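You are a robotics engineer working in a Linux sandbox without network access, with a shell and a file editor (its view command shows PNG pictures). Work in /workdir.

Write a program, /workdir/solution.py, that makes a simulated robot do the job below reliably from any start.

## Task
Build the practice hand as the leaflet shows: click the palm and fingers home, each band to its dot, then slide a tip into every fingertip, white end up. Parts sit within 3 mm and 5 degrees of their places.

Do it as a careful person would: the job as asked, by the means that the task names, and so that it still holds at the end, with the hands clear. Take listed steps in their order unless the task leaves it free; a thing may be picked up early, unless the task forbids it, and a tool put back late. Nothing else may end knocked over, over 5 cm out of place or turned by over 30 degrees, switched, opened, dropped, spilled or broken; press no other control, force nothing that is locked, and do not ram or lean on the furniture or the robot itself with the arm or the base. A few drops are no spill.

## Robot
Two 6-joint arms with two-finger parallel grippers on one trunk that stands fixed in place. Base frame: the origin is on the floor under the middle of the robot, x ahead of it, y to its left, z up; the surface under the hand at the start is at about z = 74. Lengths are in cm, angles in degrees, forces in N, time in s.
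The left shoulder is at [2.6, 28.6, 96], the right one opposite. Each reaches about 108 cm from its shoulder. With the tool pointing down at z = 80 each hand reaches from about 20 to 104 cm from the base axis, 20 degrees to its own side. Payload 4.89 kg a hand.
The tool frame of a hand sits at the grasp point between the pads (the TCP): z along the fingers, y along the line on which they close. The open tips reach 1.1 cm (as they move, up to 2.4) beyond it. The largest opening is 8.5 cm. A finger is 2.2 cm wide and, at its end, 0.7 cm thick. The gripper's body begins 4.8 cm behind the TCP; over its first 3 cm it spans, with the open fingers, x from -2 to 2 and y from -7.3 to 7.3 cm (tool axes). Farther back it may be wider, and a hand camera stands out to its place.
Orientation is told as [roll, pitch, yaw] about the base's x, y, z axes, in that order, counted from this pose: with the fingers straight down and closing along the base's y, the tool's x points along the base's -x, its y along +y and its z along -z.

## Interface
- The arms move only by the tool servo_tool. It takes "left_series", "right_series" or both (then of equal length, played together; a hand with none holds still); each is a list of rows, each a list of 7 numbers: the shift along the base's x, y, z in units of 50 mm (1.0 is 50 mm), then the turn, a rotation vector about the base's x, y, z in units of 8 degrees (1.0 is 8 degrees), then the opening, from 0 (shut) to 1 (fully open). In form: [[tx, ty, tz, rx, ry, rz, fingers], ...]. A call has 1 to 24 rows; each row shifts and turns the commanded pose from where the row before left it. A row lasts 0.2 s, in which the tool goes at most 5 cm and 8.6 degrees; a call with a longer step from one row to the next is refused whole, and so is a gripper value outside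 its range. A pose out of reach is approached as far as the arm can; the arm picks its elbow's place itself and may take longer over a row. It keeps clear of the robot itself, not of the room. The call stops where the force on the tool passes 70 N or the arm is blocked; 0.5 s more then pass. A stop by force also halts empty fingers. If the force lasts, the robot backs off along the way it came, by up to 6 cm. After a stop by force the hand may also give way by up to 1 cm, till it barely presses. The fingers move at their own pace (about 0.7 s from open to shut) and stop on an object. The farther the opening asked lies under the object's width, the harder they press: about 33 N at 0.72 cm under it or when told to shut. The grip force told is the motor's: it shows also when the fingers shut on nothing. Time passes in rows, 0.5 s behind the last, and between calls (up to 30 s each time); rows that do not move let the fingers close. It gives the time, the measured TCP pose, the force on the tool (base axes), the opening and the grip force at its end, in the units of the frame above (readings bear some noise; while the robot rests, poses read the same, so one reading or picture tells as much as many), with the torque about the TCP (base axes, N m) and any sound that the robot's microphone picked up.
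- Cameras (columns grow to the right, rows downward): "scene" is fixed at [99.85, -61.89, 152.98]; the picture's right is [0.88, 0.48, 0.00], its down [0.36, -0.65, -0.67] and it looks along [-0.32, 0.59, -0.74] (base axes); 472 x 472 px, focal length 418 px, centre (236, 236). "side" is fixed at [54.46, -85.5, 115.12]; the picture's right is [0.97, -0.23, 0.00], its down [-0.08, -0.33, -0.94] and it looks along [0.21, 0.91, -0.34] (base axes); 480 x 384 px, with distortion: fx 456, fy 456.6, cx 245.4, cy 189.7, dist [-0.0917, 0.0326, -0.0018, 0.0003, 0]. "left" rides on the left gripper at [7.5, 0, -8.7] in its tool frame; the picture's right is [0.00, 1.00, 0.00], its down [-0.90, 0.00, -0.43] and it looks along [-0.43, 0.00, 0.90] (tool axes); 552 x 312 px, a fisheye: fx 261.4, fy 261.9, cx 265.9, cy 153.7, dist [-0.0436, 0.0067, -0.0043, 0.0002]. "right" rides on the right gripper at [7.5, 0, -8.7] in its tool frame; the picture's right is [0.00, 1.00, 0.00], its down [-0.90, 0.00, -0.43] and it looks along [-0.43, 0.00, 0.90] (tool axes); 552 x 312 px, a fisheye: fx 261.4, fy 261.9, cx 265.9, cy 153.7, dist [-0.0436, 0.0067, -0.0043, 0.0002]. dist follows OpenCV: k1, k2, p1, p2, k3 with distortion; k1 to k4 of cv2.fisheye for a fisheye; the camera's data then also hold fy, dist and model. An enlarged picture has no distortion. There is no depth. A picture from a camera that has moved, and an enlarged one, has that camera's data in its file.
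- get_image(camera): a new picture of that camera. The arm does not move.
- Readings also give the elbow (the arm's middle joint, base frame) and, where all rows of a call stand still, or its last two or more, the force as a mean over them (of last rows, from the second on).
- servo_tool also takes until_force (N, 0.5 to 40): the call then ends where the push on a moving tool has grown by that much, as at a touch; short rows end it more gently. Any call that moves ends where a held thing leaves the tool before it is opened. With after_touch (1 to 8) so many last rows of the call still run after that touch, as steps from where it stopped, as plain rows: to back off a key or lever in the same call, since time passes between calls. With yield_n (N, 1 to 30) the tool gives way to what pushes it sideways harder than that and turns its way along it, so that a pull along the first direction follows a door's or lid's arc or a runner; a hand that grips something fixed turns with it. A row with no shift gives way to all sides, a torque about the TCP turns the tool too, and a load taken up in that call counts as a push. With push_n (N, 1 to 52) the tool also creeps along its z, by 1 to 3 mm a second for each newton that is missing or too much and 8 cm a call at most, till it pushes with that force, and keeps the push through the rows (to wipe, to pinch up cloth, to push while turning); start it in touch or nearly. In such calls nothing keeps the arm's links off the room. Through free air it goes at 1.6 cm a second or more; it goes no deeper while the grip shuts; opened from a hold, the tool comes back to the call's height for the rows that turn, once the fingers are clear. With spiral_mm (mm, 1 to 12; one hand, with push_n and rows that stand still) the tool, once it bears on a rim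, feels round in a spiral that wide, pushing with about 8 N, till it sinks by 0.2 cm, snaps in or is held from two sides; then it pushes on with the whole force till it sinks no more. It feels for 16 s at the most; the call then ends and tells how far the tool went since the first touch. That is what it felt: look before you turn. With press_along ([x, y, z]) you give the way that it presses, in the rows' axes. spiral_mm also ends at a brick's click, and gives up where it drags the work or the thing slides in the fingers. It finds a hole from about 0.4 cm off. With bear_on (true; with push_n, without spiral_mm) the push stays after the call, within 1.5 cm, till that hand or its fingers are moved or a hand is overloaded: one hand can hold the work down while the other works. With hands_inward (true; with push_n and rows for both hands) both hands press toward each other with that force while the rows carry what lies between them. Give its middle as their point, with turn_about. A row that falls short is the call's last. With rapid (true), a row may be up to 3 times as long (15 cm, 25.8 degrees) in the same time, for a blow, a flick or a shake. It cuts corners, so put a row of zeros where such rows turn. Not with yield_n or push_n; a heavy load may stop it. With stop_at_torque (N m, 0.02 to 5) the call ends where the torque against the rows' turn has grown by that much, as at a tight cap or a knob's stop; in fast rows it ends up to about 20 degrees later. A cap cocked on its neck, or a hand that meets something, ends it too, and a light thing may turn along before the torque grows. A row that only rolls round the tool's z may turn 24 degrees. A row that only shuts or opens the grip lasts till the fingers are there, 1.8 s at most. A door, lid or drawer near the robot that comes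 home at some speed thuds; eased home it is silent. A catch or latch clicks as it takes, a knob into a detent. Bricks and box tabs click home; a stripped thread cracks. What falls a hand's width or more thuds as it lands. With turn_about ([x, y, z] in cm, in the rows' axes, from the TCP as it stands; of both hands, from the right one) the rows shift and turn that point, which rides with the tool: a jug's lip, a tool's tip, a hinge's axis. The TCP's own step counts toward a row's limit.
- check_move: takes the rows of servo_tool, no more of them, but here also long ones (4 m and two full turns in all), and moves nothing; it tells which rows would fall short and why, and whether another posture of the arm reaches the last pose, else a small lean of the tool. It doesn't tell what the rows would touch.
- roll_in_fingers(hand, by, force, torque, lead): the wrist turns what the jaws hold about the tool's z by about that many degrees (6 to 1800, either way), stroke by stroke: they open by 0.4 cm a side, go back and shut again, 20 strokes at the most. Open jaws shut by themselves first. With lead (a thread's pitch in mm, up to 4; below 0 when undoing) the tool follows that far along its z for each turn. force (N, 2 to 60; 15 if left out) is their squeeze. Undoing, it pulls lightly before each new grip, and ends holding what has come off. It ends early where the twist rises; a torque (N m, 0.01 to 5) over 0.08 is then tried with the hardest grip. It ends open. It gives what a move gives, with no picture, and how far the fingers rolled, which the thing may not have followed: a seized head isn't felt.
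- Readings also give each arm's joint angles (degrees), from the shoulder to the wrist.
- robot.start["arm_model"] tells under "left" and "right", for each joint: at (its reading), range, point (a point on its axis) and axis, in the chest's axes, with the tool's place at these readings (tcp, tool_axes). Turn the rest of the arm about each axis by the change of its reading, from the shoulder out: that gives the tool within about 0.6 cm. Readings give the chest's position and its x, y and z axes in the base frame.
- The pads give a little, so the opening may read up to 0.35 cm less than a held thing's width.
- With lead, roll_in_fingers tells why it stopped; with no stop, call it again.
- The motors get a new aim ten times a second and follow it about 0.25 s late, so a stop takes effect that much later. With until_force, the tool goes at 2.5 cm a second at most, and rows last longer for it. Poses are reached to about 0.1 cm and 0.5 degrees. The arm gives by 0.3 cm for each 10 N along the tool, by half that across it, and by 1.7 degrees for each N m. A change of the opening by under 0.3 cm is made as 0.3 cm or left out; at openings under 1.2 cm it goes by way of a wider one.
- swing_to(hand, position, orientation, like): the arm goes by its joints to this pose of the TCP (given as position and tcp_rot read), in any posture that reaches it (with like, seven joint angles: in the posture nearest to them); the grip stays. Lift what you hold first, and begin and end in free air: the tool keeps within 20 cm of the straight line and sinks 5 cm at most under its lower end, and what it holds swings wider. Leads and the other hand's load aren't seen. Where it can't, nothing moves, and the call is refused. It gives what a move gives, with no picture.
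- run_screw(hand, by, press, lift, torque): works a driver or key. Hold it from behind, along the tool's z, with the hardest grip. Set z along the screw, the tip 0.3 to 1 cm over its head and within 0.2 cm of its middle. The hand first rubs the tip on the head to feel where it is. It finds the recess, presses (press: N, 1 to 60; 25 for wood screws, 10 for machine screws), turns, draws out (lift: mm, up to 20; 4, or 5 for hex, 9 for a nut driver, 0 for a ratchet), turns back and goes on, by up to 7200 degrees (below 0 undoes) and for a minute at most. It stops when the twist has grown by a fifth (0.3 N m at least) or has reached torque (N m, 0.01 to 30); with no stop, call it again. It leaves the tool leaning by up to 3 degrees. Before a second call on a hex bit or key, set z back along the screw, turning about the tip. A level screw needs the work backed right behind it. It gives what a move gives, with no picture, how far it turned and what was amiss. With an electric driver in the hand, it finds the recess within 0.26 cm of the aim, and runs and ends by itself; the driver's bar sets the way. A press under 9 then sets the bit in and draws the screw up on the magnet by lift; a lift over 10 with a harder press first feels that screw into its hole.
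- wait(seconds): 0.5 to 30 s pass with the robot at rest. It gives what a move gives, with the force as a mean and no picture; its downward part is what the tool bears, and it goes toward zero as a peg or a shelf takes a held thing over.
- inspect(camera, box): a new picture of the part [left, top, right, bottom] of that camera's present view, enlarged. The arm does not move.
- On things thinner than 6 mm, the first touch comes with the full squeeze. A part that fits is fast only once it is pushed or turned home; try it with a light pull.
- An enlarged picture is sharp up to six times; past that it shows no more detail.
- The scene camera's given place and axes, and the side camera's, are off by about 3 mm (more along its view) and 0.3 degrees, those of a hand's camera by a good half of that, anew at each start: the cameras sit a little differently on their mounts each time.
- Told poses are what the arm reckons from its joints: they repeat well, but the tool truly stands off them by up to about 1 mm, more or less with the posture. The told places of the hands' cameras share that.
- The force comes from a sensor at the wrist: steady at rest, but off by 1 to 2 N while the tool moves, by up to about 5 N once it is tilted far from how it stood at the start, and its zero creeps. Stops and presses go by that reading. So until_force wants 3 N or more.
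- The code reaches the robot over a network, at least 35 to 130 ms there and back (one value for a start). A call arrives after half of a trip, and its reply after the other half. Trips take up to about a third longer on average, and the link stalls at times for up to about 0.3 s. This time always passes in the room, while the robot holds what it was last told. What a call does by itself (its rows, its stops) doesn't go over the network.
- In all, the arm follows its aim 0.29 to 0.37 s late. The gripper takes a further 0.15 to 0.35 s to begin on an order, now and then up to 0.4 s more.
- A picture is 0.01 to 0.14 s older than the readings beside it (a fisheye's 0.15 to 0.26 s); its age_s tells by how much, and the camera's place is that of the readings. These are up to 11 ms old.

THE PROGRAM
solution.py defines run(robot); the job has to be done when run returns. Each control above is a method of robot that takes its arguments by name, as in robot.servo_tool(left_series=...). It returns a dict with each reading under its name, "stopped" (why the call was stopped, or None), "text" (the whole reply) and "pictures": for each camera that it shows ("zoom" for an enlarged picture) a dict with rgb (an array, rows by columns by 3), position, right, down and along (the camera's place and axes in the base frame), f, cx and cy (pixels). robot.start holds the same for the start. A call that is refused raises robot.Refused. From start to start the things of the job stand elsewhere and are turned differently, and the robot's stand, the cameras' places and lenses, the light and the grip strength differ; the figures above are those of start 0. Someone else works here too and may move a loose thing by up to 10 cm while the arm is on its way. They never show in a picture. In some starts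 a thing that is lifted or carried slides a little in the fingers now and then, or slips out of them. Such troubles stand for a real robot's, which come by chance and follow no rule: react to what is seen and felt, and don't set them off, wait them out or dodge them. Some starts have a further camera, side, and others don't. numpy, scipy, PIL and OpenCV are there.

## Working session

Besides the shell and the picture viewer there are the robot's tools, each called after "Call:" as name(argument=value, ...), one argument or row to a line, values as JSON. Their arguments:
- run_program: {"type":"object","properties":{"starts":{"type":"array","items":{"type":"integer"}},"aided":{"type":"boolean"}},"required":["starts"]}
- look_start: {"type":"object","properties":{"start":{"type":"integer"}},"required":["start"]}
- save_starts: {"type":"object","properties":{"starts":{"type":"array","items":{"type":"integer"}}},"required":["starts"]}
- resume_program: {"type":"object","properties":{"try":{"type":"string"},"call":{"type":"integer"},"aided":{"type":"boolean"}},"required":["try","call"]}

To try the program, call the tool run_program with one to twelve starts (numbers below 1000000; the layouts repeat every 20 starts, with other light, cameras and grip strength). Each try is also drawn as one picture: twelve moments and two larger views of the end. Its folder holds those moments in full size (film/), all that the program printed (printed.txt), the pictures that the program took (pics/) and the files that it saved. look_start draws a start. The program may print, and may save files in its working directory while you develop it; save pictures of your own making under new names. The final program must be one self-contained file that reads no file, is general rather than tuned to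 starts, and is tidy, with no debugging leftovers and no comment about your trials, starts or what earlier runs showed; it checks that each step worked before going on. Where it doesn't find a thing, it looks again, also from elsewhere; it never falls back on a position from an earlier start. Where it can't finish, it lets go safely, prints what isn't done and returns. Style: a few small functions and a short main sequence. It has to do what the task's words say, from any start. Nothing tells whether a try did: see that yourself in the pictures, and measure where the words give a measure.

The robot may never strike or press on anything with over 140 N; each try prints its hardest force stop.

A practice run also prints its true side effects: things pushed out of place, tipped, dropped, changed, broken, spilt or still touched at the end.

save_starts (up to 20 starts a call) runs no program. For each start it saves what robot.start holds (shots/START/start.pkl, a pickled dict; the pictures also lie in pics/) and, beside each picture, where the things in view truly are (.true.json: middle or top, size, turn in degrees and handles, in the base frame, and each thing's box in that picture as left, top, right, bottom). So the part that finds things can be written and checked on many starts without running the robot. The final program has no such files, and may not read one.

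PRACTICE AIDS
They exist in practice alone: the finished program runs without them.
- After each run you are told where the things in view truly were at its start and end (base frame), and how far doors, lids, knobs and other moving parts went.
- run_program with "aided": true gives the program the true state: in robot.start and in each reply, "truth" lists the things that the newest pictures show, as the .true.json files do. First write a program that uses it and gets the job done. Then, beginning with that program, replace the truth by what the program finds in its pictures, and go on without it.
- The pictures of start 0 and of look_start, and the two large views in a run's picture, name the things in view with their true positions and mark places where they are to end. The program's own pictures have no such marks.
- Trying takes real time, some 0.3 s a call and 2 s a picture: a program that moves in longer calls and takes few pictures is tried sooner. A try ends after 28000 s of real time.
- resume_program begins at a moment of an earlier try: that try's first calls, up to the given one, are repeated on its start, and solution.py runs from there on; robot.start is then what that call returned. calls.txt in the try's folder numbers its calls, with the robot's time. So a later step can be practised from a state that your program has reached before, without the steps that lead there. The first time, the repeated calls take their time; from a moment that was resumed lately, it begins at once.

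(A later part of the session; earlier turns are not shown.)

View /workdir/v/a.png

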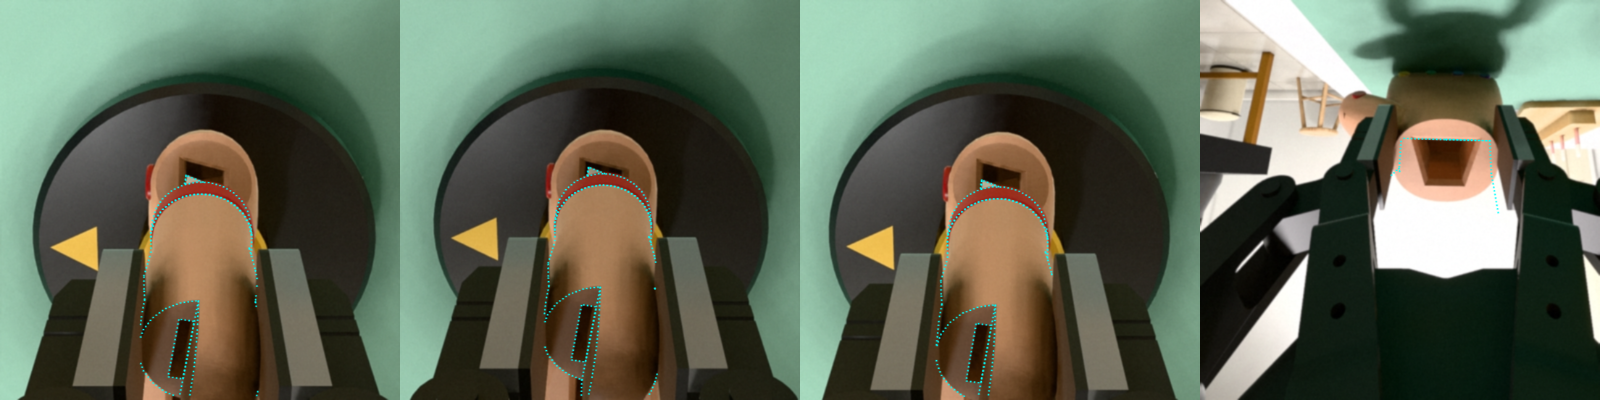

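```bash
cd /workdir/dev; ls; cat mk.sh; wc -l p*.py; cat p0_geom.py p1_shape.py
```

```text
base0.py
board6.pkl
c_stat.py
cal6.pkl
dbg.py
e1.py
e2.py
e3.py
e4.py
eye4L.pkl
fitdev.py
kin_t.py
lib.py
m_board.py
m_finger.py
m_palm.py
m_palm2.py
m_palm3.py
m_palm4.py
m_stand.py
m_tip.py
mk.sh
mont.py
p0_geom.py
p1_shape.py
p2_view.py
p2b_parts.py
p2c_find.py
p3_arm.py
p4_bench.py
p5_look.py
p6_grip.py
p7_build.py
palm6.pkl
palmT4.pkl
palmfit.pkl
places20.pkl
shapefit.py
show.sh
t_cal.py
t_find.py
t_g.py
t_l.py
t_m.py
t_p.py
t_palm.py
t_q.py
t_r.py
t_s.py
thumbfit.pkl
util.py
#!/bin/sh
cd /workdir/dev; cat p0_geom.py p1_shape.py p2_view.py p2c_find.py p2b_parts.py p3_arm.py p4_bench.py p5_look.py p6_grip.py p7_build.py "$@" > ../solution.py; python -m py_compile ../solution.py
   65 p0_geom.py
  109 p1_shape.py
  190 p2_view.py
   76 p2b_parts.py
   26 p2c_find.py
  189 p3_arm.py
  121 p4_bench.py
  161 p5_look.py
  120 p6_grip.py
  354 p7_build.py
 1411 total
import collections
import copy
import functools
import itertools

import cv2
import numpy as np
from scipy.spatial.transform import Rotation

# ---------------------------------------------------------------- poses (4 x 4, cm)

X, Y, Z = np.eye(3)


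def unit(v):
    v = np.asarray(v, float)
    return v / np.maximum(np.linalg.norm(v, axis=-1, keepdims=True), 1e-12)


def pose(rotation, position):
    T = np.eye(4)
    T[:3, :3], T[:3, 3] = rotation, position
    return T


def shift(*v):
    return pose(np.eye(3), np.ravel(v))


def turn(axis, degrees):
    return pose(Rotation.from_rotvec(unit(axis) * np.radians(degrees)).as_matrix(), 0)


def inverse(T):
    return pose(T[:3, :3].T, -T[:3, :3].T @ T[:3, 3])


def apply(T, points):
    return np.asarray(points, float) @ T[:3, :3].T + T[:3, 3]


def gap(A, B):
    """The shift and the turn (a rotation vector in degrees) that lead from pose A to pose B."""
    return B[:3, 3] - A[:3, 3], Rotation.from_matrix(B[:3, :3] @ A[:3, :3].T).as_rotvec(degrees=True)


def nudge(T, step, spin):
    """Pose T shifted, and turned about its own origin, in base axes."""
    return pose(Rotation.from_rotvec(spin, degrees=True).as_matrix() @ T[:3, :3], T[:3, 3] + step)


def size(v):
    return float(np.linalg.norm(v))


def heading(v):
    return float(np.degrees(np.arctan2(v[1], v[0])))


def angle(a, b):
    return float(np.degrees(np.arccos(np.clip(unit(a) @ unit(b), -1, 1))))


DOWN = turn(Y, 180)



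# ---------------------------------------------------------------- shapes


def oval(rx, ry, z, x=0.0, y=0.0, power=2.0, corners=32):
    a = np.arange(corners) * 2 * np.pi / corners
    c, s = np.cos(a), np.sin(a)
    return np.c_[x + rx * np.sign(c) * abs(c) ** (2 / power), y + ry * np.sign(s) * abs(s) ** (2 / power),
                 np.full(corners, z)]


def slab(rx, ry, z, corner, x=0.0, y=0.0):
    """A rectangle with round corners."""
    quarter = np.repeat(np.arange(4), 4)
    a = np.radians(90 * quarter + np.tile([0, 30, 60, 90], 4))
    hub = np.array([[1, 1], [-1, 1], [-1, -1], [1, -1]])[quarter] * [rx - corner, ry - corner]
    return np.c_[hub + corner * np.c_[np.cos(a), np.sin(a)] + [x, y], np.full(16, z)]


def key(outline, z, grow=0.0, x=0.0, y=0.0):
    """The trapezoid of a keyed peg or socket; its wide side faces the front (-x)."""
    front, back, depth = outline
    slope = (front - back) / 2 / depth
    wide = front / 2 + grow * (np.hypot(1, slope) + slope)
    narrow = back / 2 + grow * (np.hypot(1, slope) - slope)
    d = depth / 2 + grow
    return np.array([[-d, wide, z], [-d, -wide, z], [d, -narrow, z], [d, narrow, z]]) + [x, y, 0]


def scatter(triangles, count):
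    """Points spread evenly over triangles, with the normals there."""
    a, b, c = triangles.transpose(1, 0, 2)
    normals = np.cross(b - a, c - a)
    area = np.cumsum(np.linalg.norm(normals, axis=1))
    steps = np.arange(count) + 0.5
    k = np.searchsorted(area, steps / count * area[-1])
    u, v = np.sqrt(steps * 0.7549 % 1)[:, None], (steps * 0.5698 % 1)[:, None]
    return a[k] + u * (b - a)[k] + u * v * (c - b)[k], unit(normals[k])


class Shape:
    """Solids, each a colour and a stack of rings, and marks on them, each a closed line and the way it faces."""

    def __init__(self, solids, marks=()):
        edges, self.faces = [], {}
        for colour, rings in solids:
            rings = np.array(rings, float)
            ends = [np.broadcast_to(r.mean(0), r.shape)[None] for r in (rings[0], rings[-1])]
            a = np.concatenate([ends[0], rings, ends[1]])
            b = np.roll(a, -1, 1)
            normals = unit(np.cross(b[1:] - a[:-1], a[1:] - b[:-1]))
            around = np.stack([a[1:-1], b[1:-1], normals[:-1], normals[1:]], 2)
            along = np.stack([a[1:-2], a[2:-1], normals[1:-1], np.roll(normals, 1, 1)[1:-1]], 2)
            edges += [around.reshape(-1, 4, 3), along.reshape(-1, 4, 3)]
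            faces = np.r_[np.stack([a[:-1], b[:-1], b[1:]], 2)[1:], np.stack([a[:-1], b[1:], a[1:]], 2)[:-1]]
            self.faces[colour] = np.r_[self.faces.get(colour, np.zeros((0, 3, 3))), faces.reshape(-1, 3, 3)]
        count = sum(map(len, edges))
        for line, facing in marks:
            facing = np.broadcast_to(unit(facing), line.shape)
            edges.append(np.stack([line, np.roll(line, -1, 0), facing, facing], 1))
        self.edges, self.triangles = np.concatenate(edges), np.concatenate(list(self.faces.values()))
        self.marked = np.arange(len(self.edges)) >= count
        self.sharp = self.marked | ((self.edges[:, 2] * self.edges[:, 3]).sum(1) < 0.8)
        self.corners, self.colours = self.edges[:, 0], [colour for colour in self.faces if colour != "white"]
        self.middle = (self.corners.min(0) + self.corners.max(0)) / 2
        self.radius = np.linalg.norm(self.corners - self.middle, axis=1).max()

    def skin(self):
        """Points all over the surface and along the sharp edges."""
        a, b, c = self.triangles.transpose(1, 0, 2)
        area = np.linalg.norm(np.cross(b - a, c - a), axis=1).sum() / 2
        lines = [np.linspace(p, q, int(size(q - p) / 0.25) + 1, endpoint=False) for p, q in self.edges[self.sharp & ~self.marked, :2]]
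        return np.concatenate([scatter(self.triangles, int(area * 6))[0], *lines])

    def probes(self):
        """For each colour, open points of the surface that show it, with their normals."""
        found = {}
        for colour, faces in self.faces.items():
            points, normals = scatter(faces, 90)
            bare = [not self.hides(p + 20 * n, p[None], 0.03)[0] for p, n in zip(points, normals)]
            found[colour] = points[bare], normals[bare]
        return found

    def squashed(self, centre, axis, factor):
        """This shape as a grip leaves it: narrower along an axis."""
        def squash(points):
            return points - (1 - factor) * ((points - centre) @ axis)[..., None] * axis

        shape = copy.copy(self)
        shape.edges = np.concatenate([squash(self.edges[:, :2]), self.edges[:, 2:]], 1)
        shape.triangles = squash(self.triangles)
        shape.probes = {colour: (squash(points), normals) for colour, (points, normals) in self.probes.items()}
        return shape

    def hides(self, eye, points, slack):
        """Which of the points lie behind this shape by more than their slack, seen from the eye."""
        a, b, c = (self.triangles - eye).transpose(1, 0, 2)
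        normal = np.cross(b - a, c - a)
        front = (normal * a).sum(1) < -1e-9
        a, b, c, normal = a[front], b[front], c[front], normal[front]
        rays = unit(points - eye)
        inside = (rays @ np.cross(a, b).T <= 0) & (rays @ np.cross(b, c).T <= 0) & (rays @ np.cross(c, a).T <= 0)
        i, j = np.nonzero(inside)
        depth = (normal[j] * a[j]).sum(1) / np.minimum((normal[j] * rays[i]).sum(1), -1e-12)
        behind = depth < (np.linalg.norm(points - eye, axis=1) - slack)[i]
        return np.isin(np.arange(len(points)), i[behind])
```

```bash
cd /workdir/dev; cat p2_view.py p2c_find.py p2b_parts.py
```

```text
# ---------------------------------------------------------------- pictures

COLOURS = {  # hue from, to; saturation from, to; brightness from, to
    "skin": (15, 30, 0.2, 0.85, 0.12, 2), "wood": (31, 52, 0.15, 0.66, 0.15, 2), "gold": (33, 52, 0.6, 1, 0.15, 2),
    "pink": (-20, 15, 0.18, 0.65, 0.2, 2), "white": (-30, 330, 0, 0.22, 0.3, 2), "black": (-30, 330, 0, 1, 0, 0.22),
    "red": (-15, 10, 0.62, 1, 0.12, 2), "yellow": (42, 66, 0.6, 1, 0.2, 2), "green": (85, 140, 0.45, 1, 0.08, 2),
    "blue": (205, 245, 0.45, 1, 0.1, 2), "purple": (258, 305, 0.4, 1, 0.1, 2), "mat": (125, 180, 0.12, 0.55, 0.15, 2),
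}


def camera_pose(picture):
    axes = np.array([picture["right"], picture["down"], picture["along"]]).T
    return pose(Rotation.from_matrix(axes).as_matrix(), picture["position"])


def fisheye_pixels(lens, points):
    """Where points, given in the camera's frame, show in its plain picture."""
    off = np.maximum(np.hypot(points[:, 0], points[:, 1]), 1e-9)
    t = np.arctan2(off, points[:, 2])
    bent = t * (1 + sum(k * t ** (2 * i + 2) for i, k in enumerate(lens["dist"])))
    return points[:, :2] * (bent / off)[:, None] * [lens["f"], lens["fy"]] + [lens["cx"], lens["cy"]]


def colour_cast(rgb):
    """The tint of the grey that fills most of a picture."""
    pixels = rgb[::4, ::4].reshape(-1, 3).astype(float)
    tint = np.log(pixels[(pixels.min(1) > 50) & (pixels.max(1) < 250)])
    tint -= tint.mean(1, keepdims=True)
    cast = np.zeros(3)
    for limit in (0.25, 0.12, 0.06, 0.04):
        near = np.ptp(tint - cast, axis=1) < limit
        if near.sum() > 200:
            cast = np.median(tint[near], 0)
    return np.exp(cast)


class View:
    """An enlarged picture with the pose of its camera; what the blinds (corners of boxes) cover is left out."""

    def __init__(self, picture, camera, cast, blinds=()):
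        self.pose = camera
        self.focal, self.centre = picture["f"], np.array([picture["cx"], picture["cy"]]) - 0.5
        self.image = cv2.GaussianBlur(picture["rgb"].astype(np.float32), (0, 0), 0.8)
        self.cast, self.masks = cast, {}
        self.open = np.pad(np.ones(np.array(self.image.shape[:2]) - 10, np.uint8), 5)
        for corners in blinds:
            self.blind(corners)

    def blind(self, points):
        if apply(inverse(self.pose), points)[:, 2].min() > 0.5:
            cv2.fillConvexPoly(self.open, cv2.convexHull(self.project(points).astype(np.int32)), 0)

    def project(self, points):
        q = apply(inverse(self.pose), points)
        return q[..., :2] / np.maximum(q[..., 2:], 1e-3) * self.focal + self.centre

    def cells(self, points):
        u, v = np.moveaxis(np.clip(self.project(points) + 0.5, 0, np.array(self.open.shape[::-1]) - 1).astype(int), -1, 0)
        return v, u

    def shows(self, points):
        return self.open[self.cells(points)] > 0

    def mask(self, *colours):
        """How far each pixel has one of these colours, from 0 to 1."""
        if colours not in self.masks:
            hue, saturation, brightness = cv2.split(cv2.cvtColor(self.image / np.float32(255 * self.cast), cv2.COLOR_RGB2HSV))
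            hue = (hue + 30) % 360 - 30 - 3.5 * (self.image[..., 0] > 250)
            inside = [(h0 <= hue) & (hue <= h1) & (s0 <= saturation) & (saturation <= s1) & (b0 <= brightness) & (brightness <= b1)
                      for h0, h1, s0, s1, b0, b1 in map(COLOURS.get, colours)]
            self.masks[colours] = cv2.GaussianBlur(np.any(inside, 0).astype(np.float32), (0, 0), 1.0)
        return self.masks[colours]

    def read(self, colour, points):
        """The mask of a colour at these points; nan where the picture does not show them."""
        cells = self.cells(points)
        return np.where(self.open[cells] > 0, self.mask(colour)[cells], np.nan)


def visible(points, camera, others):
    """Which of the points no other thing (shape, pose) hides from a camera."""
    seen = np.ones(len(points), bool)
    for shape, T in others:
        seen[seen] = ~shape.hides(apply(inverse(T), camera[:3, 3]), apply(inverse(T), points[seen]), 0.05)
    return seen


def colour_shares(shape, T, views, others=(), shifts=np.zeros((1, 3)), white=False):
    """For each colour of a shape at pose T, and each of several shifts: the share of it that shows that colour."""
    shares = []
    for colour in shape.faces if white else shape.colours:
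        points, normals = apply(T, shape.probes[colour][0]), shape.probes[colour][1] @ T[:3, :3].T
        hits = count = np.zeros(len(shifts))
        for view in views:
            facing = points[normals @ unit(view.pose[:3, 3] - points.mean(0) - shifts.mean(0)) > 0.3]
            values = view.read(colour, facing[visible(facing, view.pose, others)] + shifts[:, None])
            hits, count = hits + np.nansum(values, 1), count + np.where(np.isnan(values), 0.2, 1).sum(1)
        shares.append((hits + 1) / (count + 2))
    return np.array(shares)


def colour_match(*arguments, **options):
    return np.exp(np.log(colour_shares(*arguments, **options)).mean(0))


def outline(shape, T, view, others, rim_only):
    """Points on the edges of a shape that a view should show, with the edges' directions in the picture."""
    eye, edges = apply(inverse(T), view.pose[:3, 3]), shape.edges
    one, two = (edges[:, 2:] * unit(eye - edges[:, :1])).sum(2).T
    edges, marked = (a[(one * two < 0) | (shape.sharp & (np.maximum(one, two) > 0.15) & (not rim_only))]
                     for a in (edges, shape.marked))
    line = np.diff(view.project(apply(T, edges[:, :2])), axis=1)[:, 0]
    length = np.minimum(np.linalg.norm(line, axis=1), 2000)
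    ends = np.cumsum(length)
    places = np.arange(2, ends[-1], max(5, ends[-1] / 500))
    k = np.searchsorted(ends, places)
    local = edges[k, 1] + ((ends[k] - places) / length[k])[:, None] * (edges[k, 0] - edges[k, 1])
    points = apply(T, local)
    seen = view.shows(points) & ~shape.hides(eye, local, np.where(marked[k], 0.25, 0.1))
    seen[seen] = visible(points[seen], view.pose, others)
    return points[seen], unit(line[k][seen])


def edge_match(shape, T, view, others, shifts):
    """For each of several shifts of a shape at pose T: how well its outline lies on edges in a view."""
    points, tangents = outline(shape, T, view, others, False)
    if not len(points):
        return np.zeros(len(shifts))
    across = tangents @ [[0, 1], [-1, 0]] * max(1.5, 0.07 * view.focal / size(points[0] - view.pose[:3, 3]))
    pixels = view.project(points + shifts[:, None])
    one, two = (cv2.remap(view.image, (pixels + side).astype(np.float32), None, cv2.INTER_LINEAR) for side in (across, -across))
    return np.where(view.shows(points + shifts[:, None]), np.minimum(np.linalg.norm(one - two, axis=2) / 25, 1), 0.3).mean(1)


def nearest_edges(image, pixels, tangents, reach):
    """How far the nearest strong edge lies across each tangent, in pixels, and how clear it is."""
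    step = max(1.0, reach / 10)
    across = np.arange(-int(reach / step) - 2, int(reach / step) + 3) * step
    normals, profile = tangents @ [[0, 1], [-1, 0]], 0
    for along in (-2, 0, 2):
        grid = ((pixels + along * tangents)[:, None] + across[:, None] * normals[:, None]).astype(np.float32)
        profile = profile + np.atleast_3d(cv2.remap(image, grid, None, cv2.INTER_LINEAR, borderMode=cv2.BORDER_REPLICATE)) / 3
    slope = np.linalg.norm(profile[:, 2:] - profile[:, :-2], axis=2)
    before, here, after, across = slope[:, :-2], slope[:, 1:-1], slope[:, 2:], across[2:-2]
    clear = np.where((here >= before) & (here > after) & (here > 4), np.minimum(here / 25, 1), 0)
    best = np.arange(len(pixels)), (np.sqrt(clear) * np.exp(-1.5 * (across / reach) ** 2)).argmax(1)
    between = 0.5 * (before - after)[best] / np.minimum((before - 2 * here + after)[best], -1e-6)
    return normals, across[best[1]] + step * np.clip(between, -0.5, 0.5), clear[best]


def fit(shape, T, views, reaches, spread=(1.0, 10.0), others=(), by_colour=False, calibrate=False):
    """Move a shape from pose T until its edges lie on those in the views; gives the pose and the share that do.

    reaches: how far to look for edges in each round (cm). spread: how far it may have to move and turn, in its own axes.
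    by_colour: go by the outline of its colours. calibrate: also correct the camera's pose in all views alike.
    Each picture may also slide a little by itself, since the arm's readings are not exact.
    """
    mount = [0.12, 0.12, 0.35, 0.12, 0.12, 0.12] if calibrate else [1e-6] * 6
    sigma = np.r_[np.repeat(spread, 6 // len(spread)), mount, [0.025] * 2 * len(views)]
    moved, share = np.zeros(len(sigma)), 0.0
    for reach in reaches:
        rows = []
        for i, view in enumerate(views):
            points, tangents = outline(shape, T, view, others, by_colour)
            if len(points):
                q, own = apply(inverse(view.pose), points), slice(12 + 2 * i, 14 + 2 * i)
                scale = view.focal / q[:, 2].mean()
                pixels, span = view.project(points) + scale * moved[own], max(2.5, reach * scale)
                image = 40 * view.mask(*shape.colours) if by_colour else view.image
                normals, off, clear = nearest_edges(image, pixels, tangents, span)
                local = np.c_[normals * view.focal, -(normals * (pixels - view.centre)).sum(1)] / q[:, 2:]
                pull, lever = local @ view.pose[:3, :3].T @ T[:3, :3], apply(inverse(T), points) - shape.middle
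                J = np.zeros((len(q), len(sigma)))
                J[:, :12] = np.c_[pull, np.radians(np.cross(lever, pull)), -local, -np.radians(np.cross(q, local))]
                J[:, own] = scale * normals
                rows.append((J * 4 / span, off * 4 / span, clear))
        if not rows:
            return T, 0.0
        (J, off, clear), change = map(np.concatenate, zip(*rows)), np.zeros(len(sigma))
        for _ in range(8):
            weight = clear / (1 + (off - J @ change) ** 2) / 6
            change = np.linalg.solve(J.T @ (J * weight[:, None]) + np.diag(sigma ** -2), J.T @ (weight * off) - moved / sigma ** 2)
        moved += change
        T = T @ nudge(shift(shape.middle), change[:3], change[3:6]) @ shift(-shape.middle)
        for view in views if calibrate else ():
            view.pose = view.pose @ nudge(np.eye(4), change[6:9], change[9:12])
        share = float(np.mean(np.sqrt(clear) / (1 + ((off - J @ change) / 2) ** 4)))
    return T, share


COARSE, FINE = (1.0, 0.7, 0.5, 0.35), (0.25, 0.18, 0.12, 0.08, 0.05)


def resting(shape, tilt, level):
    """The pose of a shape, tilted so, that rests at a level with its middle over the origin."""
    return shift(*-apply(tilt, shape.middle)[:2], level - apply(tilt, shape.corners)[:, 2].min()) @ tilt


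def guesses(shape, rests, views, area, count, yaws=range(0, 360, 12), step=0.5):
    """The poses, from a grid over an area (x from, to, y from, to), at which the views show a shape's colours best."""
    grid = np.mgrid[area[0]:area[1]:step, area[2]:area[3]:step, 0:1].reshape(3, -1).T
    found = []
    for rest in rests:
        heart = grid + apply(rest, shape.middle)
        votes = sum(np.nan_to_num(view.read(colour, heart)) for view in views for colour in shape.colours)
        shifts = grid[votes > 0.4 * max(votes.max(), 1)]
        for yaw in yaws if len(shifts) else ():
            scores = colour_match(shape, turn(Z, yaw) @ rest, views, shifts=shifts, white=True)
            found.append((scores.max(), shift(shifts[scores.argmax()]) @ turn(Z, yaw) @ rest))
    chosen = []
    for score, T in sorted(found, key=lambda f: -f[0]):
        if len(chosen) < count and all(size(gap(T, other)[0]) > 4 or size(gap(T, other)[1]) > 25 for _, other in chosen):
            chosen.append((score, T))
    return [T for _, T in chosen]


# ---------------------------------------------------------------- the kit (cm; z up as built, the front faces -x)

POST_KEY, PEG_KEY = (2.81, 1.68, 1.8), (1.1, 0.66, 0.9)
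SOCKETS = {"thumb": (0, 5.8, 5.2), "index": (0, 3.3, 9.8), "middle": (0, 1.1, 9.8),
           "ring": (0, -1.1, 9.8), "little": (0, -3.3, 9.8)}
FINGERS = {"thumb": ("red", 5.8, 1.02), "index": ("yellow", 7.4, 0.9), "middle": ("green", 8.2, 0.9),
           "ring": ("blue", 7.6, 0.875), "little": ("purple", 6.0, 0.85)}  # band, length, radius
RUBBER = ("palm", *FINGERS)
NAIL_BED, BED_LENGTH, SLOT_WIDTH, SLOT_DEPTH = -0.175, 1.5, 0.245, 0.8
TIP_ORDER = ["thumb", "little", "index", "ring", "middle"]  # the lowest first, so that no tip stands in the way


def stand_shape():
    disc = [oval(r, r, z, corners=48) for r, z in [(6.2, 0), (6.2, 1.3), (5.9, 1.6)]]
    post = [key(POST_KEY, 1.6), key(POST_KEY, 6.0), key(POST_KEY, 6.2, -0.2)]
    arrow = np.array([[-5.5, 0, 1.62], [-3.8, -0.9, 1.62], [-3.8, 0.9, 1.62]])
    return Shape([("black", disc), ("white", post)], [(arrow, Z)])


def cuff_shape():
    rings = [oval(2.3 - cut, 3.0 - cut, z) for cut, z in [(0.15, 0), (0, 0.15), (0, 2.05), (0.15, 2.2)]]
    return Shape([("gold", rings)], [(key(POST_KEY, 2.2, 0.085), Z), (key(POST_KEY, 0, 0.085), -Z)])


def finger_shape(band, length, radius):
    def ring(z, part, flat):
        edge = np.arccos(max(-1, NAIL_BED / (part * radius)))
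        a = np.r_[np.linspace(-edge, edge, 15), np.linspace(edge, 2 * np.pi - edge, 11)[1:-1]]
        points = np.c_[part * radius * np.cos(a), part * radius * np.sin(a), np.full(len(a), z)]
        return np.maximum(points, [NAIL_BED if flat else -9, -9, -9])

    step = length - BED_LENGTH
    shaft = [(0.57, 1.017), (0.245 * length, 0.963), (0.39 * length, 1.033), (0.51 * length, 0.958), (0.6 * length, 0.978),
             (step, 0.966)]
    end = [(step + 0.002, 0.966), (length - 0.86, 0.92), (length - 0.53, 0.845), (length - 0.23, 0.68), (length - 0.03, 0.33)]
    body = [ring(*r, False) for r in shaft] + [ring(*r, True) for r in end]
    collar = [oval(radius + 0.02, radius + 0.02, z, corners=24) for z in (0, 0.57)]
    peg = [key(PEG_KEY, -1.4, -0.12), key(PEG_KEY, -1.28), key(PEG_KEY, 0)]
    slot = key((1.15, 1.15, SLOT_WIDTH), step, x=NAIL_BED - SLOT_WIDTH / 2)
    return Shape([("skin", body), (band, collar), ("white", peg)], [(slot, Z)])


def palm_shape():
    body = [oval(rx, ry, z, power=power) for z, rx, ry, power in [
        (0, 1.9, 2.6, 2.2), (1.2, 1.9, 2.65, 2.2), (2.6, 1.85, 3.0, 2.3), (4.2, 1.75, 3.8, 2.6), (6.2, 1.6, 4.25, 3.0),
        (8.2, 1.45, 4.5, 3.6), (9.6, 1.28, 4.56, 4.5), (9.8, 1.1, 4.36, 4.6)]]
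    lobe = [oval(rx, ry, z, y=y, corners=24) for z, rx, ry, y in [
        (1.2, 0.9, 0.65, 2.13), (2.4, 1.47, 1.67, 2.93), (3.65, 1.45, 1.95, 4.22), (4.64, 1.35, 1.68, 5.34), (5.2, 1.15, 1.15, 5.8)]]
    marks = [(key(PEG_KEY, z - sunk, 0.143 - sunk, x, y), Z) for x, y, z in SOCKETS.values() for sunk in (0, 0.12)]
    return Shape([("skin", body), ("skin", lobe)], marks + [(key(POST_KEY, 0, 0.235), -Z)])


def tip_shape():
    def rings(*sizes):
        return [oval(0.085 * ry / 0.55, ry, z, power=3.0, corners=16) for z, ry in sizes]

    return Shape([("pink", rings((0, 0.37), (0.2, 0.55), (2.8, 0.55))),
                  ("white", rings((2.8, 0.55), (3.54, 0.55), (3.89, 0.455), (4, 0.27)))])


def board_shape(depth, rack, extras=()):
    """A parts board with its rack (x, half depth, height) and whatever else stands on it."""
    x, half, height = rack
    solids = [[slab(depth / 2, 13, z, 0.8) for z in (0, 0.8)], [slab(half, 12.2, z, 0.3, x) for z in (0.8, height)], *extras]
    return Shape([("wood", rings) for rings in solids])


SHAPES = {"stand": stand_shape(), "cuff": cuff_shape(), "palm": palm_shape(), "tip": tip_shape(),
          "left board": board_shape(19.95, (-5.48, 1.6, 2.37), [[key((2.7, 1.62, 1.73), z, g, 5, -4) for z, g in [(0.8, 0), (2.4, 0), (2.6, -0.2)]]]),
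          "right board": board_shape(10.95, (0, 1.2, 2.17)), **{name: finger_shape(*sizes) for name, sizes in FINGERS.items()}}


def shape_of(name):
    return SHAPES["tip" if name.startswith("tip") else name]
```

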